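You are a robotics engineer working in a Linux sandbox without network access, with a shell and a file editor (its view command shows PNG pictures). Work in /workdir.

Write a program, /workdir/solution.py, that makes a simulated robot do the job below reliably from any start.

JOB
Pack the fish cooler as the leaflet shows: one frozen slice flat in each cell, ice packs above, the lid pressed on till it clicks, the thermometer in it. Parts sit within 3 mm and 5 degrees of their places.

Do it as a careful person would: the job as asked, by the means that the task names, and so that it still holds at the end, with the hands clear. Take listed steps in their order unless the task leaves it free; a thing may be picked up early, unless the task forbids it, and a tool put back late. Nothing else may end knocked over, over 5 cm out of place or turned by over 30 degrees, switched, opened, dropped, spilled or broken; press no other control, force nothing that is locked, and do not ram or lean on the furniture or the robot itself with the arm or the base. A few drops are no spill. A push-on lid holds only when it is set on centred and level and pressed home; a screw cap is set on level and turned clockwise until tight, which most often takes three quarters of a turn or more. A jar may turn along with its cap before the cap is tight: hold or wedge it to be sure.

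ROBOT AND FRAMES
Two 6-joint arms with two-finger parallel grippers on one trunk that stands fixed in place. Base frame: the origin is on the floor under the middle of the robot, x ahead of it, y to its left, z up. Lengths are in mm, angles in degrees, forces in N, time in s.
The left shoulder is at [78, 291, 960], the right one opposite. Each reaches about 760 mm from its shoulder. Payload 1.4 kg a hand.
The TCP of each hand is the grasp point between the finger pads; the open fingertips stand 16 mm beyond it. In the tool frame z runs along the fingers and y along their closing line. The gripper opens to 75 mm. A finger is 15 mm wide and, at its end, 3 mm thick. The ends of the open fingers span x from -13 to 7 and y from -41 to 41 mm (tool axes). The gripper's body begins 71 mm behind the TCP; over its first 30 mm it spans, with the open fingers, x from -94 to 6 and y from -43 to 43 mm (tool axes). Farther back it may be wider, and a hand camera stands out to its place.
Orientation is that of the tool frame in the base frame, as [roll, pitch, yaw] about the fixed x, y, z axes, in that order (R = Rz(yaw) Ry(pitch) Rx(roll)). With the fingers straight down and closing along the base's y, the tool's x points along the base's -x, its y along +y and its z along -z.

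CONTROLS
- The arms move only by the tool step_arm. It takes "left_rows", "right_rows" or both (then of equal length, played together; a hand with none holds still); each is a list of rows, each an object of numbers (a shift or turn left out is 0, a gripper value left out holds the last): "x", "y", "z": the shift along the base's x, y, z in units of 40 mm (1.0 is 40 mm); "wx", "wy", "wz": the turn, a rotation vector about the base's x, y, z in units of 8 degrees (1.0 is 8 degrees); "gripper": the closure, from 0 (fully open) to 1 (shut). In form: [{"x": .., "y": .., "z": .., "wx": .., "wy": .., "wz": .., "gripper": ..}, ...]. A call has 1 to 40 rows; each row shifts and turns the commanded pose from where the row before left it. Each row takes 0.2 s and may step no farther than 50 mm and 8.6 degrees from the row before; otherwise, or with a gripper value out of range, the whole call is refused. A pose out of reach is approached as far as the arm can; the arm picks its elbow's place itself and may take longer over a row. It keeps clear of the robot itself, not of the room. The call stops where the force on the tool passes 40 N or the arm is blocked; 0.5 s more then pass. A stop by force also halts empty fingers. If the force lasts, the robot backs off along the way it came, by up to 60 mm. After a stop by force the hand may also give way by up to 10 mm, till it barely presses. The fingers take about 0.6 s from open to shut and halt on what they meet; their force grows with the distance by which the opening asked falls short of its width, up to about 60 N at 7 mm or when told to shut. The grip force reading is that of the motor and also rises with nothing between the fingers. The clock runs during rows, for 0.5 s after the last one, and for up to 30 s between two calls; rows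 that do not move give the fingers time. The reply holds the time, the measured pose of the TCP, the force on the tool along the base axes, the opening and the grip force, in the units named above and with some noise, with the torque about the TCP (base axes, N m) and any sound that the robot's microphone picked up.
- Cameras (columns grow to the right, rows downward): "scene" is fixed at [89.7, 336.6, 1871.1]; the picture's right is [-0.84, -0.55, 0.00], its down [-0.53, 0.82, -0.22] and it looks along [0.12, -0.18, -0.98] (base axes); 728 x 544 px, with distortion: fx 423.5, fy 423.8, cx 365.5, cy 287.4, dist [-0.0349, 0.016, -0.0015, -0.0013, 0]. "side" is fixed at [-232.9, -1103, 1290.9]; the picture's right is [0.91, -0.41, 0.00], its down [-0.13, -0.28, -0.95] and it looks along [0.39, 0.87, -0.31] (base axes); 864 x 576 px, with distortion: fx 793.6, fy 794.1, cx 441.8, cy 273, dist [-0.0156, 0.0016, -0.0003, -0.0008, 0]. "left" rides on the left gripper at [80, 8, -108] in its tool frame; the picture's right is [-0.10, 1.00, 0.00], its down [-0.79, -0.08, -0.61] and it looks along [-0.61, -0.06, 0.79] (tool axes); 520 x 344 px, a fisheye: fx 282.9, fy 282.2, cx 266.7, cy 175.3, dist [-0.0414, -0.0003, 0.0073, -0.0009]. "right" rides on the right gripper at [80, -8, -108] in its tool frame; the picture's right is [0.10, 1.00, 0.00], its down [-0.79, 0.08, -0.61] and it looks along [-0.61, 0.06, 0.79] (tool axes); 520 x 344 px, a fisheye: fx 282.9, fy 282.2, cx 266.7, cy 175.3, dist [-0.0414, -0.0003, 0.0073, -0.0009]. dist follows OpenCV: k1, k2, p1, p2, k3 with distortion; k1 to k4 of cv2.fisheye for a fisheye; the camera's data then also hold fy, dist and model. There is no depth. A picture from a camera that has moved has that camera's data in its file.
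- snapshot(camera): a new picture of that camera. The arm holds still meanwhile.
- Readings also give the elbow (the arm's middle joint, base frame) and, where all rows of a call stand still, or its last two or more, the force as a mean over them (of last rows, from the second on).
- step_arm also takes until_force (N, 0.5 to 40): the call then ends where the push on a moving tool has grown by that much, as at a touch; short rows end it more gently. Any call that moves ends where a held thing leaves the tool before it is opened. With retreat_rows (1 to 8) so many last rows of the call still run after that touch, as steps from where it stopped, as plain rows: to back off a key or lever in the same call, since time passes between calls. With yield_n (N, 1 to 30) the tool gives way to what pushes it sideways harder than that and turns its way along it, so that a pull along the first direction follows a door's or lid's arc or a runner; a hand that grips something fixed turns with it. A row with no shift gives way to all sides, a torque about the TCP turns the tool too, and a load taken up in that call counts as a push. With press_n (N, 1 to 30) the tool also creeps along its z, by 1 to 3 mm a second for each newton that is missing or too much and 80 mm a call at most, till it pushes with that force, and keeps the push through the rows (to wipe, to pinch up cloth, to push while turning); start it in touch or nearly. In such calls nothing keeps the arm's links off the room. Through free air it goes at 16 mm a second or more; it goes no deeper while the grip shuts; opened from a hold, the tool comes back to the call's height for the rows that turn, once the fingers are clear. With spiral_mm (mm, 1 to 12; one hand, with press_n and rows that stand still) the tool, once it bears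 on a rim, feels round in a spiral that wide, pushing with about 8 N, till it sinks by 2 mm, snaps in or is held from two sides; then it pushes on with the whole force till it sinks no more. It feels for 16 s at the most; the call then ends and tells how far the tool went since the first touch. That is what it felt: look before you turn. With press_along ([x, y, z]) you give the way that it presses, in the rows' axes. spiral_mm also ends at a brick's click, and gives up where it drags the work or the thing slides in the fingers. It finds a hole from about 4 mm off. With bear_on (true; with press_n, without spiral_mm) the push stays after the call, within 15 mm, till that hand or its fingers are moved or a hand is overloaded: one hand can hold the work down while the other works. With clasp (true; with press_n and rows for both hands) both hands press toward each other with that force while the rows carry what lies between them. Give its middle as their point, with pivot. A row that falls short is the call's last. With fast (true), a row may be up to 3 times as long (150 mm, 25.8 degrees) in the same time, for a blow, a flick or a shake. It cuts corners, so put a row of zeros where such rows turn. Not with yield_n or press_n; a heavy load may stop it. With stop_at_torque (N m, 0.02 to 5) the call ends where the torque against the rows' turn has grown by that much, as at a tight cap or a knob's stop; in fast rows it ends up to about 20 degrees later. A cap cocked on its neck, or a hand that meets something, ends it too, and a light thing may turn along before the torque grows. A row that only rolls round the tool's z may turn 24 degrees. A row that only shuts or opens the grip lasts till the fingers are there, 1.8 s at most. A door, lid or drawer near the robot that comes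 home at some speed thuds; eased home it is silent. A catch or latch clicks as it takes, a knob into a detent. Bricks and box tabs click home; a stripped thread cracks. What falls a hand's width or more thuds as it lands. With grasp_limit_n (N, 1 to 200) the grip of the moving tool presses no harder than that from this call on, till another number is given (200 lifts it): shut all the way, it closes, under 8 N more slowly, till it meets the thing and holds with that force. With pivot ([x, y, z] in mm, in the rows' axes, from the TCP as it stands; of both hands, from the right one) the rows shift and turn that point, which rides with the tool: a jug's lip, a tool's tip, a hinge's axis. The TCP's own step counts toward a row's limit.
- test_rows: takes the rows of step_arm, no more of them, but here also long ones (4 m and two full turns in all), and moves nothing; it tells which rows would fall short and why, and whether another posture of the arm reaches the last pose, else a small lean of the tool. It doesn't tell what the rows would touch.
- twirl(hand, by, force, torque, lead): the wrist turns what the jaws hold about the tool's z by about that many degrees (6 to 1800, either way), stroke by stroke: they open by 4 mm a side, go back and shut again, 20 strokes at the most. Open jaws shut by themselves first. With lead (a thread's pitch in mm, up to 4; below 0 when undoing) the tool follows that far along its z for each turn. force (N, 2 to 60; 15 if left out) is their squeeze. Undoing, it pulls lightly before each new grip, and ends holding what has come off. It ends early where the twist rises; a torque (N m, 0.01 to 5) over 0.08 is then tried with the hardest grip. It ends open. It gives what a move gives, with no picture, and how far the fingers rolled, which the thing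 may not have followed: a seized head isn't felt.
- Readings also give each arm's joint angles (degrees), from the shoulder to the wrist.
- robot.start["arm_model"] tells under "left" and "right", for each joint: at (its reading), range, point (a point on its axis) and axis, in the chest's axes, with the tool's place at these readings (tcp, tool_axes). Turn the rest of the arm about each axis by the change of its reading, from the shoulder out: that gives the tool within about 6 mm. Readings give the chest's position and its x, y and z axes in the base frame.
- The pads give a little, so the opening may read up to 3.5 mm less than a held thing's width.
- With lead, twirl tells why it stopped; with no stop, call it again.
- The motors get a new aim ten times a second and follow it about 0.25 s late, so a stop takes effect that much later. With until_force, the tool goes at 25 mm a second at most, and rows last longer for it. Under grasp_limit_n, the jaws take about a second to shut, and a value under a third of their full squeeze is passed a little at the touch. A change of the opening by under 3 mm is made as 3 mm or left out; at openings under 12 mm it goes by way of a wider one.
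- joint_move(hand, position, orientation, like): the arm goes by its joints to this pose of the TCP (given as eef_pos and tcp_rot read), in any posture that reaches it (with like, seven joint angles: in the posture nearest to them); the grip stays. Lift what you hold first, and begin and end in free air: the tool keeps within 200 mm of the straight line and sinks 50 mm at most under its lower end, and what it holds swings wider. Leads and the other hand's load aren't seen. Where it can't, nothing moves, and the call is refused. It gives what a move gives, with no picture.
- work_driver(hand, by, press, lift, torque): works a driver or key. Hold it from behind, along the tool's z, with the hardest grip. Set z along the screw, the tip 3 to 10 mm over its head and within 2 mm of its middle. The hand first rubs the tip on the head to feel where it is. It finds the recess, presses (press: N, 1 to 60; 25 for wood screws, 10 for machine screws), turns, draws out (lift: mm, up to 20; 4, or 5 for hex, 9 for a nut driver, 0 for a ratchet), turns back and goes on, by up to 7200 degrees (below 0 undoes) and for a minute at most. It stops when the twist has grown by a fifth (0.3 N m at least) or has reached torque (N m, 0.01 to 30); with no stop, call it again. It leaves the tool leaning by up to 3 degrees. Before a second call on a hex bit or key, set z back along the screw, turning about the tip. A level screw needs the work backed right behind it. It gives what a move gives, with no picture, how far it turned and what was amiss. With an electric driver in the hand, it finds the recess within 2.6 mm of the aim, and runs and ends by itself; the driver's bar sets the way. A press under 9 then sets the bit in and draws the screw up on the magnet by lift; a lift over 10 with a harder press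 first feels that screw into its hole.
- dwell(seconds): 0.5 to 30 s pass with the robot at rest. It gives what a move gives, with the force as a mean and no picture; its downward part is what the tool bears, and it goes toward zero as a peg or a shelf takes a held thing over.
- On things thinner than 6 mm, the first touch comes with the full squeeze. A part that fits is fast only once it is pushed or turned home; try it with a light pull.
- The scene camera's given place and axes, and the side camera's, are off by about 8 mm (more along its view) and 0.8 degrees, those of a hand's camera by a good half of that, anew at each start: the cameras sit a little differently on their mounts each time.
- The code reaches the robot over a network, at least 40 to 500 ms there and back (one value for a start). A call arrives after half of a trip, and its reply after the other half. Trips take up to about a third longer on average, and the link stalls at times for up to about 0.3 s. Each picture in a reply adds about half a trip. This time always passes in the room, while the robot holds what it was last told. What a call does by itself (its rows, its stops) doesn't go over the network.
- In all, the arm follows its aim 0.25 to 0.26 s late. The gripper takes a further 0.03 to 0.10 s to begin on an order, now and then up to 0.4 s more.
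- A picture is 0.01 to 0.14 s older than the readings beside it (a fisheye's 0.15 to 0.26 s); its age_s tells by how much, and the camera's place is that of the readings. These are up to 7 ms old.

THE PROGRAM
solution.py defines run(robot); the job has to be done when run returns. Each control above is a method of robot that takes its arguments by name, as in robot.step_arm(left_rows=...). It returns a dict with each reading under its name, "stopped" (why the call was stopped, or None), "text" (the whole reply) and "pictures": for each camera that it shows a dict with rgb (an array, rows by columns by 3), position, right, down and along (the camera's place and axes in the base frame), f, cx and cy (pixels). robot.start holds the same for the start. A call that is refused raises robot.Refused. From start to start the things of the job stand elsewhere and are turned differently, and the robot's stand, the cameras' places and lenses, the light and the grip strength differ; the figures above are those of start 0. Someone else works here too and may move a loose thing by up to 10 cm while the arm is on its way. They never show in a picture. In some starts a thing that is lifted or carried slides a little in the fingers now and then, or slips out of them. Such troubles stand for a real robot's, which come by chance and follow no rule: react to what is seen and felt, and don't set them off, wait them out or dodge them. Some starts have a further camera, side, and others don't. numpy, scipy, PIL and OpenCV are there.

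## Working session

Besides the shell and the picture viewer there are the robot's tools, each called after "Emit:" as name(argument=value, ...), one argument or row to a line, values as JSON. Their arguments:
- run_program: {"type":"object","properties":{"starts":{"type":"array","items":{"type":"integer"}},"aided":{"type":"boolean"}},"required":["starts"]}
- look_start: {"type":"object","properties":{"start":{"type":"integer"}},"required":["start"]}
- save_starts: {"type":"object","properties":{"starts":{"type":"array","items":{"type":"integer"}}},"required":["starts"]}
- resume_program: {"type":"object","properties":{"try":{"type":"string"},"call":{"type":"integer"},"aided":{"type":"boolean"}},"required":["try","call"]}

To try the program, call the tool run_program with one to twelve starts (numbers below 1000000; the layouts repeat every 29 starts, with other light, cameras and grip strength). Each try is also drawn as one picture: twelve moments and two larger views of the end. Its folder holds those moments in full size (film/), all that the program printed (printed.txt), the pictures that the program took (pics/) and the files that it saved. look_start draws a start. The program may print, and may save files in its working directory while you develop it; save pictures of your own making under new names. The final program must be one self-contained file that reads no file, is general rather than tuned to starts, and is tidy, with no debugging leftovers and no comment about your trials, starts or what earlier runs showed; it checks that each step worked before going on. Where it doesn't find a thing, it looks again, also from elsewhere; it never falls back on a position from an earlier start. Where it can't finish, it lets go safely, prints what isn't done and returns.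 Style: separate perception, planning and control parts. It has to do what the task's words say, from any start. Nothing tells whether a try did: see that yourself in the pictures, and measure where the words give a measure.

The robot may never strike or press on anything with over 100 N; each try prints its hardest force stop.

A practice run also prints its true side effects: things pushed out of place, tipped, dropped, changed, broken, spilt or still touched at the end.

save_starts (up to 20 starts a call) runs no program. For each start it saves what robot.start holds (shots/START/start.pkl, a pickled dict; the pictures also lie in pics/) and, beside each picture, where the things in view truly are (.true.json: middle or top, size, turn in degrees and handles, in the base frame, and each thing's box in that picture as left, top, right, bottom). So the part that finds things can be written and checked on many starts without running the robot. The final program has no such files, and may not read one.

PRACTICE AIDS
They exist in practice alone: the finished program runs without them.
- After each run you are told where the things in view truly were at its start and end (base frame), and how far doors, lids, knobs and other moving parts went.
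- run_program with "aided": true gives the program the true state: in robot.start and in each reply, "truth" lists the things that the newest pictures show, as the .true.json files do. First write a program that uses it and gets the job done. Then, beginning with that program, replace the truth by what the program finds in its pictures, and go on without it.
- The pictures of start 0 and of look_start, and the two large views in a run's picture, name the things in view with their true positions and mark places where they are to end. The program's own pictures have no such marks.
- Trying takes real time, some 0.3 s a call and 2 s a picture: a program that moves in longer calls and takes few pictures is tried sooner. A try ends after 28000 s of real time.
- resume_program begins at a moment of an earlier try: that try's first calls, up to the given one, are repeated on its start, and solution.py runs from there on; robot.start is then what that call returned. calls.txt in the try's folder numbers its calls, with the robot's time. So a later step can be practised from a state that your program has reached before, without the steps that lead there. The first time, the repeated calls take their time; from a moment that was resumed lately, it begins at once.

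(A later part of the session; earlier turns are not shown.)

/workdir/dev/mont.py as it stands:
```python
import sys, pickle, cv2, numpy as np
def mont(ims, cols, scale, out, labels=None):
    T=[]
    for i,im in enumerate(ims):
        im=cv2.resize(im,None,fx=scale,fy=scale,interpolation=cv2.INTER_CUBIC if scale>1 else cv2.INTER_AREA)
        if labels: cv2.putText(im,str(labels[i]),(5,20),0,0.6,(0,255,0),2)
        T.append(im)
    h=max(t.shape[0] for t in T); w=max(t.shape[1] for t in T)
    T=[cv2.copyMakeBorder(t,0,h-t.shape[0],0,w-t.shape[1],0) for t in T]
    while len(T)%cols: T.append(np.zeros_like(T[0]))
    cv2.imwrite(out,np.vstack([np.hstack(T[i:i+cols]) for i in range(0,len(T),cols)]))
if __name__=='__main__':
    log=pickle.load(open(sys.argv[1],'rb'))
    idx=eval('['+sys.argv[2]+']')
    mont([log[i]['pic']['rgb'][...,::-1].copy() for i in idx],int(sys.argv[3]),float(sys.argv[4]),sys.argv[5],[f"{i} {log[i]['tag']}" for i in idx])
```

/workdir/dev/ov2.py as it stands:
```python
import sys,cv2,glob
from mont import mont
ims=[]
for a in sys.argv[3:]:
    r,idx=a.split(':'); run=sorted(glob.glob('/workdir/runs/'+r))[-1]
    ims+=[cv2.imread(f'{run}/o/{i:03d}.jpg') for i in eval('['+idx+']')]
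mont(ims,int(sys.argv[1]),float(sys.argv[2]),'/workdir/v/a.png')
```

Emit:
run_program(
  starts=[102,112,117,121,122,129,142,144],
  aided=true,
)

```text
start 102: the program ran to its end; ended at 1300 s after 970 calls; force stops 0; side effects: none; picture: runs/031_start102/film.png
truly, at the start (base frame, mm): blue cooler base middle [407.0, 136.0, 771.0], turned -87.0 degrees; long divider middle [327.0, 437.0, 756.0], turned -92.0 degrees; cross divider middle [288.0, 483.0, 765.0], turned -92.0 degrees; cross divider middle [248.0, 484.0, 765.0], turned -92.0 degrees; frozen fish slice middle [266.0, -78.0, 753.0], turned -82.0 degrees; frozen fish slice middle [266.0, -170.0, 753.0], turned -96.0 degrees; frozen fish slice middle [266.0, -262.0, 753.0], turned -87.0 degrees; frozen fish slice middle [349.0, -78.0, 753.0], turned -99.0 degrees; frozen fish slice middle [349.0, -170.0, 753.0], turned -85.0 degrees; frozen fish slice middle [349.0, -262.0, 753.0], turned 86.0 degrees; ice pack middle [479.0, -78.0, 754.0], turned -90.0 degrees; ice pack middle [479.0, -170.0, 754.0], turned -90.0 degrees; ice pack middle [479.0, -262.0, 754.0], turned -90.0 degrees; round thermometer middle [264.0, 349.0, 761.0], turned -92.0 degrees; white cooler lid middle [455.0, 433.0, 762.0], turned -92.0 degrees; right fish tray middle [392.0, -170.0, 745.0], turned -90.0 degrees
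truly, at the end (base frame, mm): blue cooler base middle [406.0, 137.0, 771.0], turned -88.0 degrees; long divider middle [407.0, 137.0, 764.0], turned 92.0 degrees; cross divider middle [408.0, 98.0, 773.0], turned -178.0 degrees; cross divider middle [406.0, 176.0, 773.0], turned -178.0 degrees; frozen fish slice middle [366.0, 213.0, 761.0], turned -88.0 degrees; frozen fish slice middle [371.0, 61.0, 761.0], turned -88.0 degrees; frozen fish slice middle [367.0, 137.0, 761.0], turned -89.0 degrees; frozen fish slice middle [443.0, 140.0, 761.0], turned -89.0 degrees; frozen fish slice middle [441.0, 215.0, 761.0], turned -89.0 degrees; frozen fish slice middle [447.0, 63.0, 761.0], turned 92.0 degrees; ice pack middle [403.0, 214.0, 786.0], turned -88.0 degrees; ice pack middle [405.0, 138.0, 786.0], turned -88.0 degrees; ice pack middle [408.0, 62.0, 786.0], turned -88.0 degrees; round thermometer middle [407.0, 138.0, 813.0], turned -89.0 degrees; white cooler lid middle [406.0, 137.0, 816.0], turned -88.0 degrees; left fish tray middle [386.0, 435.0, 752.0], turned -92.0 degrees
Setback: the slice does not lie as expected.
Setback: the slice does not lie as expected.
LEFT []

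start 112: the program ran to its end; ended at 1341 s after 888 calls; force stops 0; side effects: none; picture: runs/031_start112/film.png
truly, at the start (base frame, mm): blue cooler base middle [435.0, 126.0, 771.0], turned -87.0 degrees; long divider middle [332.0, 430.0, 756.0], turned -90.0 degrees; cross divider middle [292.0, 475.0, 765.0], turned -90.0 degrees; cross divider middle [252.0, 475.0, 765.0], turned -90.0 degrees; frozen fish slice middle [257.0, -90.0, 753.0], turned -82.0 degrees; frozen fish slice middle [257.0, -182.0, 753.0], turned -96.0 degrees; frozen fish slice middle [242.0, -267.0, 753.0], turned -177.0 degrees; frozen fish slice middle [340.0, -90.0, 753.0], turned -99.0 degrees; frozen fish slice middle [340.0, -182.0, 753.0], turned -85.0 degrees; frozen fish slice middle [338.0, -249.0, 753.0], turned -91.0 degrees; ice pack middle [471.0, -90.0, 754.0], turned -90.0 degrees; ice pack middle [471.0, -182.0, 754.0], turned -90.0 degrees; ice pack middle [471.0, -274.0, 754.0], turned -90.0 degrees; round thermometer middle [272.0, 340.0, 761.0], turned -90.0 degrees; white cooler lid middle [460.0, 430.0, 762.0], turned -90.0 degrees; right fish tray middle [384.0, -182.0, 745.0], turned -90.0 degrees
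truly, at the end (base frame, mm): blue cooler base middle [434.0, 130.0, 771.0], turned -87.0 degrees; long divider middle [434.0, 130.0, 764.0], turned 93.0 degrees; cross divider middle [435.0, 92.0, 773.0], turned -177.0 degrees; cross divider middle [432.0, 168.0, 773.0], turned -177.0 degrees; frozen fish slice middle [393.0, 205.0, 761.0], turned -87.0 degrees; frozen fish slice middle [469.0, 207.0, 761.0], turned -88.0 degrees; frozen fish slice middle [395.0, 129.0, 761.0], turned 92.0 degrees; frozen fish slice middle [473.0, 133.0, 761.0], turned -88.0 degrees; frozen fish slice middle [401.0, 52.0, 761.0], turned -87.0 degrees; frozen fish slice middle [476.0, 55.0, 761.0], turned -87.0 degrees; ice pack middle [430.0, 206.0, 786.0], turned -87.0 degrees; ice pack middle [435.0, 130.0, 786.0], turned -87.0 degrees; ice pack middle [438.0, 55.0, 786.0], turned -87.0 degrees; round thermometer middle [434.0, 130.0, 813.0], turned -87.0 degrees; white cooler lid middle [434.0, 130.0, 816.0], turned -87.0 degrees; left fish tray middle [392.0, 430.0, 752.0], turned -90.0 degrees
Setback: the slice is not under the hand.
Setback: the slice does not lie as expected.
LEFT []

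start 117: the program ran to its end; ended at 356 s after 237 calls; force stops 0; side effects: divider cross is still touched; divider cross does not stay where it was left; picture: runs/031_start117/film.png
truly, at the start (base frame, mm): blue cooler base middle [406.0, 290.0, 771.0], turned 172.0 degrees; long divider middle [332.0, 580.0, 756.0], turned -90.0 degrees; cross divider middle [292.0, 625.0, 765.0], turned -90.0 degrees; cross divider middle [252.0, 625.0, 765.0], turned -90.0 degrees; frozen fish slice middle [258.0, 89.0, 753.0], turned -86.0 degrees; frozen fish slice middle [262.0, 13.0, 753.0], turned -4.0 degrees; frozen fish slice middle [246.0, -95.0, 753.0], turned -91.0 degrees; frozen fish slice middle [340.0, 84.0, 753.0], turned -103.0 degrees; frozen fish slice middle [335.0, -8.0, 753.0], turned -89.0 degrees; frozen fish slice middle [330.0, -99.0, 753.0], turned 82.0 degrees; ice pack middle [471.0, 76.0, 754.0], turned -94.0 degrees; ice pack middle [465.0, -16.0, 754.0], turned -94.0 degrees; ice pack middle [459.0, -107.0, 754.0], turned -94.0 degrees; round thermometer middle [272.0, 490.0, 761.0], turned -90.0 degrees; white cooler lid middle [460.0, 580.0, 762.0], turned -90.0 degrees; right fish tray middle [378.0, -10.0, 745.0], turned -94.0 degrees
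truly, at the end (base frame, mm): blue cooler base middle [404.0, 289.0, 771.0], turned 173.0 degrees; long divider middle [302.0, 579.0, 753.0], turned -89.0 degrees; cross divider middle [264.0, 625.0, 765.0], turned -88.0 degrees; cross divider middle [352.0, 296.0, 799.0], turned 173.0 degrees; frozen fish slice middle [258.0, 89.0, 753.0], turned -86.0 degrees; frozen fish slice middle [262.0, 13.0, 753.0], turned -4.0 degrees; frozen fish slice middle [246.0, -95.0, 753.0], turned -91.0 degrees; frozen fish slice middle [340.0, 84.0, 753.0], turned -103.0 degrees; frozen fish slice middle [335.0, -8.0, 753.0], turned -89.0 degrees; frozen fish slice middle [330.0, -99.0, 753.0], turned 82.0 degrees; ice pack middle [471.0, 76.0, 754.0], turned -94.0 degrees; ice pack middle [465.0, -16.0, 754.0], turned -94.0 degrees; ice pack middle [459.0, -107.0, 754.0], turned -94.0 degrees; round thermometer middle [246.0, 489.0, 761.0], turned -88.0 degrees; white cooler lid middle [401.0, 587.0, 762.0], turned -89.0 degrees; left fish tray middle [363.0, 583.0, 752.0], turned -88.0 degrees
Setback: the long divider does not go down into its place.
Setback: the long divider does not lie as expected.
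Setback: the fingers closed to 0.0 mm on the long divider.
Setback: the long divider is not under the hand.
Setback: the long divider does not lie as expected.
Setback: the long divider is not where it was.
ABORTED after too many setbacks

start 121: the program ran to its end; ended at 1751 s after 1436 calls; force stops 0; side effects: none; picture: runs/031_start121/film.png
truly, at the start (base frame, mm): blue cooler base middle [595.0, 130.0, 771.0], turned -92.0 degrees; long divider middle [475.0, 431.0, 756.0], turned -88.0 degrees; cross divider middle [434.0, 475.0, 765.0], turned -88.0 degrees; cross divider middle [394.0, 473.0, 765.0], turned -88.0 degrees; frozen fish slice middle [403.0, -93.0, 753.0], turned -82.0 degrees; frozen fish slice middle [404.0, -185.0, 753.0], turned -96.0 degrees; frozen fish slice middle [390.0, -293.0, 753.0], turned 150.0 degrees; frozen fish slice middle [486.0, -92.0, 753.0], turned -99.0 degrees; frozen fish slice middle [487.0, -184.0, 753.0], turned -85.0 degrees; frozen fish slice middle [488.0, -276.0, 753.0], turned 86.0 degrees; ice pack middle [617.0, -91.0, 754.0], turned -90.0 degrees; ice pack middle [617.0, -183.0, 754.0], turned -90.0 degrees; ice pack middle [618.0, -275.0, 754.0], turned -90.0 degrees; round thermometer middle [418.0, 339.0, 761.0], turned -88.0 degrees; white cooler lid middle [603.0, 434.0, 762.0], turned -88.0 degrees
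truly, at the end (base frame, mm): blue cooler base middle [518.0, 134.0, 771.0], turned -92.0 degrees; long divider middle [518.0, 134.0, 764.0], turned -92.0 degrees; cross divider middle [517.0, 95.0, 773.0], turned 178.0 degrees; cross divider middle [519.0, 172.0, 773.0], turned 178.0 degrees; frozen fish slice middle [556.0, 132.0, 761.0], turned -93.0 degrees; frozen fish slice middle [484.0, 212.0, 761.0], turned -93.0 degrees; frozen fish slice middle [553.0, 56.0, 761.0], turned -92.0 degrees; frozen fish slice middle [479.0, 136.0, 761.0], turned -93.0 degrees; frozen fish slice middle [559.0, 210.0, 761.0], turned -93.0 degrees; frozen fish slice middle [479.0, 60.0, 761.0], turned 88.0 degrees; ice pack middle [519.0, 133.0, 786.0], turned -91.0 degrees; ice pack middle [515.0, 59.0, 786.0], turned -92.0 degrees; ice pack middle [522.0, 211.0, 786.0], turned -92.0 degrees; round thermometer middle [519.0, 134.0, 813.0], turned -93.0 degrees; white cooler lid middle [518.0, 134.0, 816.0], turned -92.0 degrees; left fish tray middle [535.0, 433.0, 752.0], turned -88.0 degrees
LEFT []

start 122: the program ran to its end; ended at 1606 s after 1096 calls; force stops 0; side effects: none; picture: runs/031_start122/film.png
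truly, at the start (base frame, mm): blue cooler base middle [580.0, 125.0, 771.0], turned -91.0 degrees; long divider middle [457.0, 417.0, 756.0], turned -90.0 degrees; cross divider middle [417.0, 462.0, 765.0], turned -90.0 degrees; cross divider middle [377.0, 462.0, 765.0], turned -90.0 degrees; frozen fish slice middle [412.0, -77.0, 753.0], turned -85.0 degrees; frozen fish slice middle [408.0, -169.0, 753.0], turned -99.0 degrees; frozen fish slice middle [403.0, -261.0, 753.0], turned -90.0 degrees; frozen fish slice middle [495.0, -82.0, 753.0], turned -102.0 degrees; frozen fish slice middle [490.0, -173.0, 753.0], turned -88.0 degrees; frozen fish slice middle [486.0, -265.0, 753.0], turned 83.0 degrees; ice pack middle [626.0, -88.0, 754.0], turned -93.0 degrees; ice pack middle [621.0, -180.0, 754.0], turned -93.0 degrees; ice pack middle [616.0, -272.0, 754.0], turned -93.0 degrees; round thermometer middle [397.0, 327.0, 761.0], turned -90.0 degrees; white cooler lid middle [585.0, 417.0, 762.0], turned -90.0 degrees; left fish tray middle [517.0, 417.0, 752.0], turned -90.0 degrees
truly, at the end (base frame, mm): blue cooler base middle [523.0, 129.0, 771.0], turned -93.0 degrees; long divider middle [524.0, 129.0, 764.0], turned -93.0 degrees; cross divider middle [522.0, 91.0, 773.0], turned 177.0 degrees; cross divider middle [526.0, 168.0, 773.0], turned 177.0 degrees; frozen fish slice middle [560.0, 128.0, 761.0], turned -94.0 degrees; frozen fish slice middle [564.0, 203.0, 761.0], turned -94.0 degrees; frozen fish slice middle [482.0, 55.0, 761.0], turned -92.0 degrees; frozen fish slice middle [485.0, 131.0, 761.0], turned -94.0 degrees; frozen fish slice middle [489.0, 207.0, 761.0], turned -93.0 degrees; frozen fish slice middle [557.0,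 52.0, 761.0], turned 86.0 degrees; ice pack middle [524.0, 130.0, 786.0], turned -93.0 degrees; ice pack middle [526.0, 206.0, 786.0], turned -92.0 degrees; ice pack middle [518.0, 53.0, 786.0], turned -93.0 degrees; round thermometer middle [522.0, 129.0, 814.0], turned -93.0 degrees; white cooler lid middle [523.0, 129.0, 817.0], turned -93.0 degrees; left fish tray middle [516.0, 417.0, 752.0], turned -90.0 degrees
LEFT []

start 129: the program ran to its end; ended at 1627 s after 1030 calls; force stops 0; side effects: none; picture: runs/031_start129/film.png
truly, at the start (base frame, mm): blue cooler base middle [476.0, 66.0, 771.0], turned -94.0 degrees; long divider middle [361.0, 411.0, 756.0], turned -91.0 degrees; cross divider middle [322.0, 457.0, 765.0], turned -91.0 degrees; cross divider middle [282.0, 458.0, 765.0], turned -91.0 degrees; frozen fish slice middle [311.0, -139.0, 753.0], turned -84.0 degrees; frozen fish slice middle [307.0, -231.0, 753.0], turned -98.0 degrees; frozen fish slice middle [304.0, -323.0, 753.0], turned -89.0 degrees; frozen fish slice middle [393.0, -142.0, 753.0], turned -101.0 degrees; frozen fish slice middle [381.0, -245.0, 753.0], turned -9.0 degrees; frozen fish slice middle [387.0, -325.0, 753.0], turned 84.0 degrees; ice pack middle [524.0, -147.0, 754.0], turned -92.0 degrees; ice pack middle [520.0, -239.0, 754.0], turned -92.0 degrees; ice pack middle [517.0, -330.0, 754.0], turned -92.0 degrees; round thermometer middle [299.0, 322.0, 761.0], turned -91.0 degrees; white cooler lid middle [489.0, 408.0, 762.0], turned -91.0 degrees; left fish tray middle [421.0, 409.0, 752.0], turned -91.0 degrees
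truly, at the end (base frame, mm): blue cooler base middle [475.0, 70.0, 771.0], turned -94.0 degrees; long divider middle [475.0, 70.0, 764.0], turned 86.0 degrees; cross divider middle [478.0, 109.0, 773.0], turned 176.0 degrees; cross divider middle [473.0, 32.0, 773.0], turned 176.0 degrees; frozen fish slice middle [517.0, 143.0, 761.0], turned -94.0 degrees; frozen fish slice middle [433.0, -3.0, 761.0], turned -93.0 degrees; frozen fish slice middle [442.0, 148.0, 761.0], turned -95.0 degrees; frozen fish slice middle [512.0, 68.0, 761.0], turned -94.0 degrees; frozen fish slice middle [507.0, -8.0, 761.0], turned -94.0 degrees; frozen fish slice middle [437.0, 72.0, 761.0], turned 85.0 degrees; ice pack middle [469.0, -5.0, 786.0], turned -94.0 degrees; ice pack middle [481.0, 147.0, 786.0], turned -93.0 degrees; ice pack middle [475.0, 71.0, 786.0], turned -94.0 degrees; round thermometer middle [475.0, 71.0, 813.0], turned -94.0 degrees; white cooler lid middle [475.0, 70.0, 816.0], turned -94.0 degrees; left fish tray middle [420.0, 409.0, 752.0], turned -91.0 degrees
Setback: the cross divider does not go down into its place.
Setback: the right hand was stopped (stopped in row 7 (right hand): the held thing left the tool; the commanded pose is now the measured one).
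LEFT []

start 142: the program ran to its end; ended at 2121 s after 1529 calls; force stops 0; side effects: none; picture: runs/031_start142/film.png
truly, at the start (base frame, mm): blue cooler base middle [576.0, 71.0, 771.0], turned -88.0 degrees; long divider middle [471.0, 376.0, 756.0], turned -86.0 degrees; cross divider middle [428.0, 418.0, 765.0], turned -86.0 degrees; cross divider middle [388.0, 416.0, 765.0], turned -86.0 degrees; frozen fish slice middle [406.0, -130.0, 753.0], turned -84.0 degrees; frozen fish slice middle [403.0, -222.0, 753.0], turned -98.0 degrees; frozen fish slice middle [399.0, -314.0, 753.0], turned -89.0 degrees; frozen fish slice middle [489.0, -133.0, 753.0], turned -101.0 degrees; frozen fish slice middle [486.0, -225.0, 753.0], turned -87.0 degrees; frozen fish slice middle [483.0, -316.0, 753.0], turned 84.0 degrees; ice pack middle [619.0, -137.0, 754.0], turned -92.0 degrees; ice pack middle [616.0, -229.0, 754.0], turned -92.0 degrees; ice pack middle [613.0, -321.0, 754.0], turned -92.0 degrees; round thermometer middle [417.0, 282.0, 761.0], turned -86.0 degrees; white cooler lid middle [599.0, 384.0, 762.0], turned -86.0 degrees; right fish tray middle [529.0, -226.0, 745.0], turned -92.0 degrees
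truly, at the end (base frame, mm): blue cooler base middle [504.0, 76.0, 771.0], turned -88.0 degrees; long divider middle [504.0, 76.0, 764.0], turned -88.0 degrees; cross divider middle [506.0, 38.0, 773.0], turned -178.0 degrees; cross divider middle [504.0, 115.0, 773.0], turned -178.0 degrees; frozen fish slice middle [544.0, 0.0, 761.0], turned -85.0 degrees; frozen fish slice middle [539.0, 153.0, 761.0], turned -88.0 degrees; frozen fish slice middle [469.0, -2.0, 761.0], turned -87.0 degrees; frozen fish slice middle [542.0, 77.0, 761.0], turned -87.0 degrees; frozen fish slice middle [467.0, 75.0, 761.0], turned -87.0 degrees; frozen fish slice middle [464.0, 152.0, 761.0], turned 92.0 degrees; ice pack middle [501.0, 153.0, 786.0], turned -87.0 degrees; ice pack middle [505.0, 76.0, 786.0], turned -88.0 degrees; ice pack middle [506.0, -1.0, 786.0], turned -88.0 degrees; round thermometer middle [505.0, 76.0, 813.0], turned -89.0 degrees; white cooler lid middle [504.0, 76.0, 816.0], turned -88.0 degrees; left fish tray middle [530.0, 380.0, 752.0], turned -86.0 degrees
Setback: the left hand was stopped (stopped in row 6 (left hand): the held thing left the tool; the commanded pose is now the measured one).
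Setback: the left hand was stopped (stopped in row 6 (left hand): the held thing left the tool; the commanded pose is now the measured one).
Setback: the right hand was stopped (stopped in row 5 (right hand): the held thing left the tool; the commanded pose is now the measured one).
LEFT []

start 144: the program ran to its end; ended at 1548 s after 943 calls; force stops 0; side effects: none; picture: runs/031_start144/film.png
truly, at the start (base frame, mm): blue cooler base middle [372.0, 135.0, 771.0], turned -86.0 degrees; long divider middle [273.0, 463.0, 756.0], turned -90.0 degrees; cross divider middle [233.0, 508.0, 765.0], turned -90.0 degrees; cross divider middle [193.0, 508.0, 765.0], turned -90.0 degrees; frozen fish slice middle [194.0, -109.0, 753.0], turned -79.0 degrees; frozen fish slice middle [198.0, -201.0, 753.0], turned -93.0 degrees; frozen fish slice middle [211.0, -276.0, 753.0], turned -167.0 degrees; frozen fish slice middle [277.0, -105.0, 753.0], turned -96.0 degrees; frozen fish slice middle [281.0, -197.0, 753.0], turned -82.0 degrees; frozen fish slice middle [286.0, -289.0, 753.0], turned 89.0 degrees; ice pack middle [407.0, -99.0, 754.0], turned -87.0 degrees; ice pack middle [411.0, -191.0, 754.0], turned -87.0 degrees; ice pack middle [416.0, -283.0, 754.0], turned -87.0 degrees; round thermometer middle [213.0, 373.0, 761.0], turned -90.0 degrees; white cooler lid middle [401.0, 463.0, 762.0], turned -90.0 degrees; right fish tray middle [324.0, -195.0, 745.0], turned -87.0 degrees
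truly, at the end (base frame, mm): blue cooler base middle [371.0, 136.0, 771.0], turned -87.0 degrees; long divider middle [371.0, 136.0, 764.0], turned 93.0 degrees; cross divider middle [369.0, 174.0, 773.0], turned -177.0 degrees; cross divider middle [373.0, 97.0, 773.0], turned -177.0 degrees; frozen fish slice middle [328.0, 209.0, 761.0], turned -87.0 degrees; frozen fish slice middle [408.0, 138.0, 761.0], turned -87.0 degrees; frozen fish slice middle [403.0, 213.0, 761.0], turned -87.0 degrees; frozen fish slice middle [334.0, 134.0, 761.0], turned -87.0 degrees; frozen fish slice middle [413.0, 62.0, 761.0], turned -87.0 degrees; frozen fish slice middle [338.0, 56.0, 761.0], turned 93.0 degrees; ice pack middle [368.0, 213.0, 786.0], turned -86.0 degrees; ice pack middle [376.0, 60.0, 786.0], turned -87.0 degrees; ice pack middle [370.0, 136.0, 786.0], turned -87.0 degrees; round thermometer middle [371.0, 137.0, 813.0], turned -87.0 degrees; white cooler lid middle [371.0, 136.0, 816.0], turned -87.0 degrees; left fish tray middle [332.0, 462.0, 752.0], turned -90.0 degrees
Setback: the slice does not lie as expected.
Setback: the left hand was stopped (stopped in row 9 (left hand): the held thing left the tool; the commanded pose is now the measured one).
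LEFT []
```

```bash
cd /workdir/dev; awk -F'[[/]' '$2>=44 && $2<=125' ../runs/031_start117/log.txt | grep -v "  p " | cut -c1-170 | head -60; python3 ov2.py 3 .8 031_start117:21,22,23,24,25,26
```

```text
[45/126s] PIC 20 left prepare
[45/126s]    refit thermometer m32/32/32 s1.6 (260.8 499.4 746.9 y-53.0 l0.0) d[ -4.5   4.8  -0.1  -0.    0.  147. ]
[45/126s] STATE 45 
[45/126s] MOVE None
[45/126s] STATE 45 long divider
[45/126s] MOVE long divider left tilt 0 cost 1.1 (316.7 601.0 744.0 y90.5 l0.0) -> (0.0 0.0 12.0 y180.0 l0.0) seat 0
[46/128s]    grip 22 -> 22.3 0.0
[48/130s] PIC 21 left take_hold
[48/130s]    refit long divider m101/109/118 s0.8 (320.4 601.1 744.0 y90.4 l0.1) d[-0.  -3.7 -0.  -0.1 -0.  -0.1]
[49/132s]    settle 0 [-0.8 -0.1 -1.6 -0.3  0.2 -0. ] lag 1.2 
[50/132s] PIC 22 left take_hold
[50/132s]    refit long divider m77/83/118 s0.2 (320.1 601.1 744.0 y90.6 l0.1) d[ 0.   0.2  0.  -0.   0.   0.1]
[51/133s]    settle 1 [ 0.1  0.4 -0.5 -0.1  0.1  0.1] lag 0.9 
[55/137s]    lower 4 [-0.1 -0.7  0.7 -0.2  0.2 -0.1] lag 0.4 [-0.3, -0.1, -0.2]
[55/137s]    settle 0 [-0.1 -0.7  0.7 -0.2  0.2 -0.1] lag 0.4 
[57/140s]    grip 0 -> 2.5 36.4
[60/149s] PIC 23 left place
[60/149s]    load m20/24/118 s0.5 [-0.  -0.1  0.   0.2  0.  -0.1]
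[60/149s]    refit base m181/181/182 s1.3 (395.2 298.0 740.0 y172.2 l0.4) d[ 1.1  0.6  0.   0.3 -0.3 -0.1]
[62/153s]    lower 1 [ 0.8 -0.1 -0.2 -0.  -0.2 -0.2] lag 2.0 [-0.1, -0.6, 0.4]
[62/153s]    settle 0 [ 0.8 -0.1 -0.2 -0.  -0.2 -0.2] lag 2.0 
[63/153s] PIC 24 left place
[63/153s]    load m20/24/118 s0.1 [-0.  -0.1  0.   0.1  0.  -0.1]
[63/153s]    refit base m112/114/182 s1.3 (396.9 299.1 741.0 y172.4 l0.3) d[-1.6 -1.3  1.   0.   0.2  0.1]
[65/155s]    settle 2 [ 0.3  0.5  0.2  0.1 -0.2  0.1] lag 1.4 
[68/159s]    lower 3 [-2.4  0.3  2.8  0.1  0.3  0. ] lag 9.7 [0.2, -1.1, 5.5]
[75/166s]    settle 7 [ 0.7  0.7  0.5 -0.1 -0.3  0.1] lag -1.6 
[76/166s] PIC 25 left place
[76/166s]    refit base m105/106/182 s0.6 (397.4 298.3 741.4 y172.2 l0.3) d[-0.6  0.7  0.4  0.   0.1 -0.2]
[78/168s]    settle 2 [-0.2 -0.1 -0.3 -0.1  0.2 -0.1] lag -0.8 
[82/172s]    lower 4 [ -1.5  -0.3 -31.4  -0.1   0.4  -0. ] lag 12.6 [-1.1, 0.5, 7.2]
[82/172s] SETBACK the long divider does not go down into its place
[84/178s] PIC 26 left put_down
[84/178s]    load m0/24/118 s0.0 NONE
[84/178s] SETBACK the long divider is not seen in the fingers
[90/184s]    settle 6 [-0.3 -0.9  0.7 -0.   0.2  0. ] lag 4.5 
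[95/190s]    lower 5 [ -1.   -0.5 -10.4  -0.    0.3  -0.1] lag 21.6 [-0.8, -0.1, 11.9]
[98/193s]    grip 15 -> 14.6 0.0
[99/195s] STATE 99 long divider
[99/195s] MOVE long divider left tilt 8 cost 2.1 (320.1 601.1 744.0 y90.6 l0.1) -> (0.0 0.0 12.0 y180.0 l0.0) seat 0
[100/196s]    grip 22 -> 21.6 0.0
[102/198s] PIC 27 left take_hold
[102/198s]    refit long divider m49/87/118 s0.2 NONE
[102/198s]    refit long divider m48/85/118 s0.9 NONE
[102/198s]    ends 4.25
[102/198s]    refit long divider m61/67/118 s0.1 (228.8 685.4 744.1 y90.8 l0.0) d[ 4.2 -1.   0.1  0.   0.  -3.2]
[102/198s]    refit long divider m15/60/118 s0.7 NONE
[102/198s] SETBACK the long divider does not lie as expected
[102/198s] STATE 102 long divider
[102/198s] MOVE long divider left tilt 0 cost 9.1 (228.8 685.4 744.1 y90.8 l0.0) -> (0.0 0.0 12.0 y180.0 l0.0) seat 0
[103/200s]    grip 10 -> 9.1 0.0
[105/202s] PIC 28 left take_hold
[105/202s]    refit long divider m78/118/118 s0.4 (230.4 685.4 744.1 y90.8 l0.0) d[-0.  -1.6 -0.   0.   0.  -0.1]
[109/207s]    settle 3 [-0.3 -0.2 -0.9 -0.1  0.3 -0.2] lag 3.9 
[110/207s] PIC 29 left take_hold
[114/211s]    settle 4 [-0.1 -0.6  1.5  0.1 -0.2  0. ] lag 8.0 
[118/215s]    lower 4 [ 2.5  2.   5.1  0.7 -0.4  0. ] lag 7.4 [0.6, -3.3, 4.5]
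[121/218s]    settle 3 [ 2.3  1.6  3.9  0.2 -0.8  0. ] lag -3.7 
[123/221s]    grip 0 -> 0.0 43.2
[124/222s]    grip 22 -> 21.8 0.1
```

View /workdir/v/a.png

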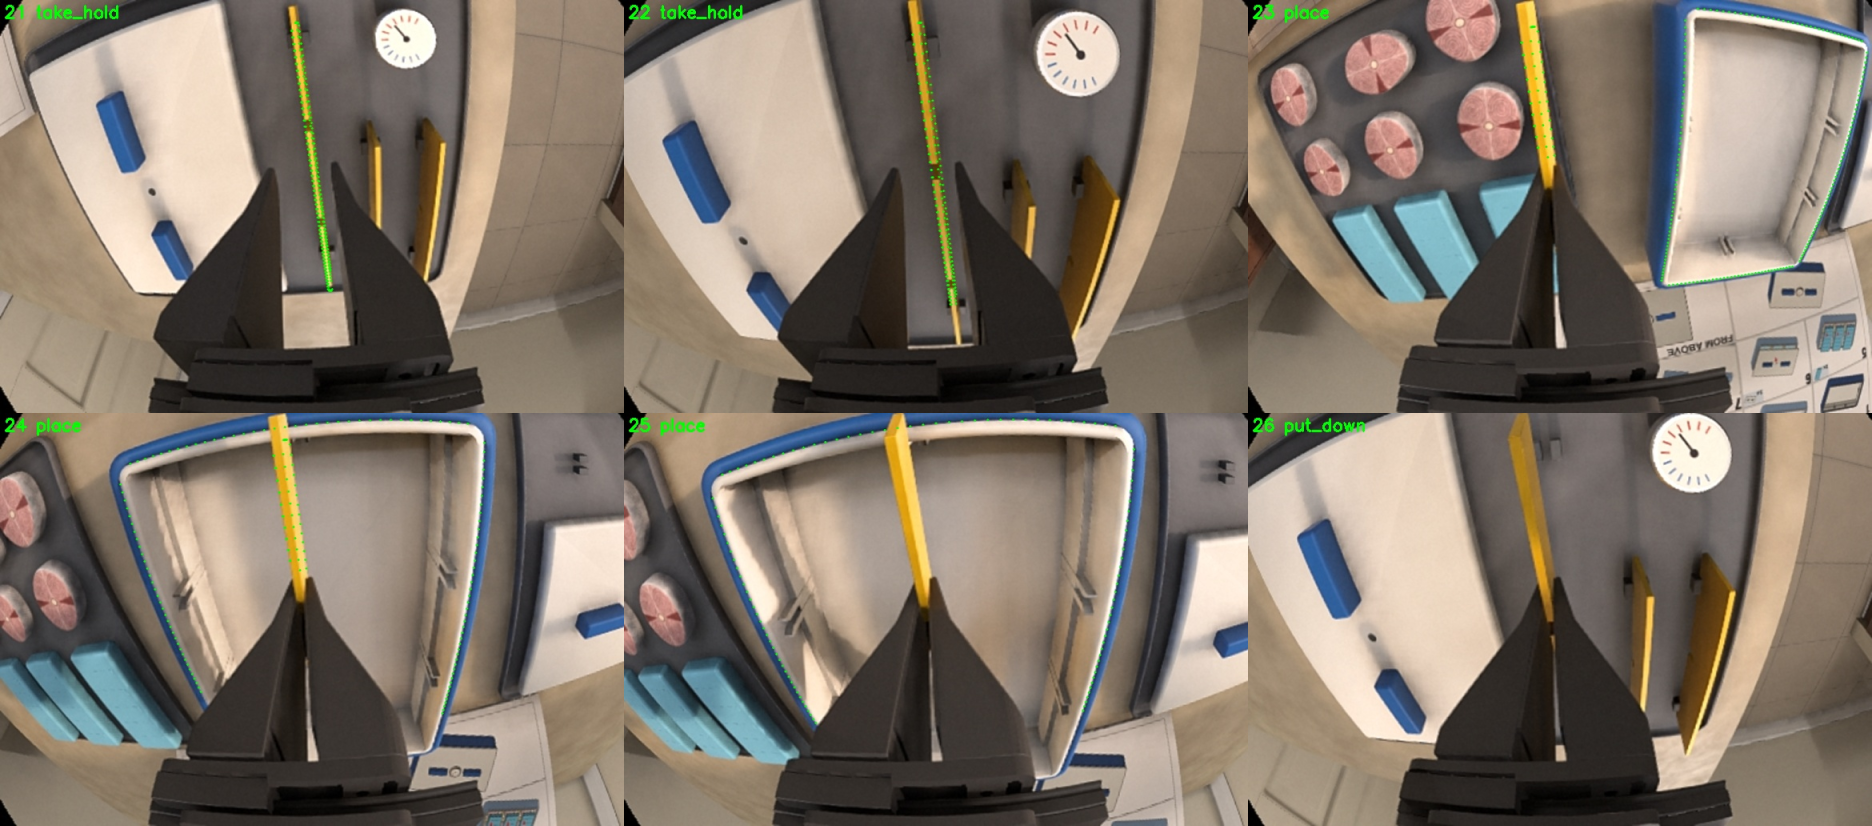

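```bash
cd /workdir/dev; awk -F'[[/]' '$2>=124' ../runs/031_start117/log.txt | grep "MOVE\|SETBACK\|PIC\|grip 0\|!!" | cut -c1-150 | head -44; echo; grep -B24 -A22 "SETBACK the cross" ../runs/031_start129/log.txt | grep -v "  p " | cut -c1-150
```

```text
[124/222s] SETBACK the fingers closed to 0.0 mm on the long divider
[128/228s] PIC 30 left glance
[128/228s] MOVE long divider left tilt 16 cost 3.1 (207.8 678.4 742.1 y91.5 l0.3) -> (0.0 0.0 12.0 y180.0 l0.0) seat 0
[131/233s] PIC 31 left take_hold
[134/236s] PIC 32 left take_hold
[143/246s]    grip 0 -> 2.5 35.9
[146/253s] PIC 33 left place
[149/256s] PIC 34 left place
[157/264s] PIC 35 left place
[182/292s] PIC 36 left examine
[184/294s] PIC 37 left examine
[184/294s] MOVE long divider left tilt 0 cost 0.0 (395.3 303.4 751.8 y172.8 l0.2) -> (0.0 0.0 12.0 y0.0 l0.0) seat 0
[187/299s] PIC 38 left take_hold
[190/302s] PIC 39 left take_hold
[190/302s] SETBACK the long divider is not under the hand
[191/304s] MOVE long divider left tilt 8 cost 1.0 (400.6 309.4 753.1 y172.4 l0.3) -> (0.0 0.0 12.0 y0.0 l0.0) seat 0
[193/305s] PIC 40 left take_hold
[193/305s] SETBACK the long divider does not lie as expected
[193/305s] MOVE long divider left tilt 0 cost 2.0 (344.0 303.5 751.5 y173.0 l0.1) -> (0.0 0.0 12.0 y0.0 l0.0) seat 0
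[195/308s] PIC 41 left take_hold
[195/308s] SETBACK the long divider is not where it was
[198/312s] PIC 42 left glance
[198/312s] MOVE long divider left tilt 16 cost 2.0 (402.0 301.6 744.0 y172.9 l0.0) -> (0.0 0.0 12.0 y0.0 l0.0) seat 0
[201/317s] PIC 43 left take_hold
[204/319s] PIC 44 left take_hold
[213/330s]    grip 0 -> 2.6 34.5
[216/335s] PIC 45 left place
[219/338s] PIC 46 left place
[229/348s] PIC 47 left place
[237/356s] SETBACK the long divider does not go down into its place

[100/214s] MOVE cross divider left tilt 8 cost 1.5 (285.7 458.5 744.0 y89.4 l0.0) -> (38.5 0.0 12.0 y-90.0 l0.0) seat 1
[101/217s]    grip 22 -> 22.6 0.1
[103/226s] PIC 27 left take_hold
[103/226s]    ends 5.75
[103/226s]    refit cross divider m78/78/78 s0.4 (287.0 464.2 744.7 y89.2 l0.1) d[ 5.7 -1.2  0.7 -0.1 -0.1 -0.2]
[105/229s]    settle 1 [-0.4 -0.1  0.4  0.3  0.1  0. ] lag 0.7 
[106/229s] PIC 28 left take_hold
[106/229s]    refit cross divider m78/78/78 s0.5 (288.1 464.2 745.6 y89.1 l0.3) d[ 0.  -1.1  0.9 -0.1 -0.1 -0.1]
[109/233s]    settle 3 [ 0.3  0.9  0.  -0.2 -0.1  0.1] lag 0.1 
[113/238s]    lower 4 [ 1.   0.1  0.9  0.4 -0.1  0.2] lag 0.8 [-0.3, -1.0, 1.0]
[114/239s]    settle 1 [-0.4  0.   1.4  0.1 -0.   0.2] lag -0.4 
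[116/243s]    grip 0 -> 2.0 36.6
[119/251s] PIC 29 left place
[119/251s]    ends -2.5
[119/251s]    load m18/22/78 s0.4 [ 0.  -0.  -0.  -0.1 -0.   0.1]
[119/251s]    refit base m179/179/182 s1.0 (483.3 69.5 737.7 y86.3 l0.3) d[ 1.7  0.1 -1.1  0.  -0.2  0. ]
[121/255s]    lower 1 [ 0.5 -0.9  1.5 -0.1 -0.1  0.1] lag 1.5 [1.4, -1.0, 0.4]
[122/256s]    settle 1 [ 0.3 -0.1  1.  -0.1 -0.1  0.1] lag 0.7 
[123/256s] PIC 30 left place
[123/256s]    ends -2.5
[123/256s]    load m18/22/78 s0.3 [-0.  -0.  -0.  -0.1  0.  -0. ]
[123/256s]    refit base m156/156/182 s0.7 (483.8 69.2 738.5 y86.3 l0.3) d[-0.2 -0.4  0.8  0.1  0.1  0.1]
[127/262s]    settle 4 [ 0.2  0.   1.3  0.  -0.1  0.1] lag -1.3 
[131/267s]    lower 4 [ -0.3   0.3 -51.1  -0.    0.2  -0.1] lag 10.4 [-1.4, 1.4, 3.2]
[131/267s] SETBACK the cross divider does not go down into its place
[133/271s] PIC 31 left put_down
[133/271s]    ends -2.5
[133/271s]    load m20/22/78 s0.2 [-0.  -0.2 -0.  -0.1  0.  -0. ]
[136/276s]    settle 3 [ 0.2  0.   1.4  0.1 -0.1 -0. ] lag -1.2 
[141/282s]    lower 5 [ -0.8  -0.4 -12.5  -0.    0.2   0.1] lag 18.4 [-2.2, -1.5, 18.1]
[144/286s]    grip 14 -> 14.0 0.1
[145/288s] STATE 145 cross divider
[145/288s] MOVE cross divider left tilt 16 cost 2.5 (288.1 464.2 745.6 y89.1 l0.3) -> (-38.5 0.0 12.0 y-90.0 l0.0) seat 0
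[146/289s]    grip 22 -> 22.2 0.0
[148/291s] PIC 32 left take_hold
[148/291s]    refit cross divider m78/78/78 s0.2 (287.3 464.4 746.1 y88.8 l0.2) d[ 0.2  0.9  0.5 -0.   0.  -0.3]
[151/296s]    settle 2 [ 0.6  0.8  1.2  0.3 -0.2  0.2] lag -1.4 
[152/296s] PIC 33 left take_hold
[152/296s]    refit cross divider m74/78/78 s0.5 (287.6 464.9 747.3 y88.8 l0.2) d[ 0.5 -0.3  1.2  0.   0.   0. ]
[153/298s]    settle 1 [-0.2 -0.4 -1.5 -0.2  0.   0.2] lag -0.2 
[157/302s]    lower 4 [-0.2  0.   1.2 -0.1 -0.  -0. ] lag -0.1 [-0.2, 0.4, 1.2]
[157/302s]    settle 0 [-0.2  0.   1.2 -0.1 -0.  -0. ] lag -0.1 
[159/306s]    grip 0 -> 2.0 37.1
[162/313s] PIC 34 left place
[162/313s]    load m18/18/78 s0.3 [-0.  -0.2 -0.1 -0.2  0.  -0.1]
[162/313s]    refit base m161/161/182 s1.1 (483.0 70.3 739.1 y86.3 l0.5) d[ 1.   0.8  0.6  0.2  0.3 -0. ]
[166/319s]    lower 3 [-0.3  0.3 -0.2  0.1 -0.   0. ] lag 1.2 [1.7, -1.9, -0.3]
```

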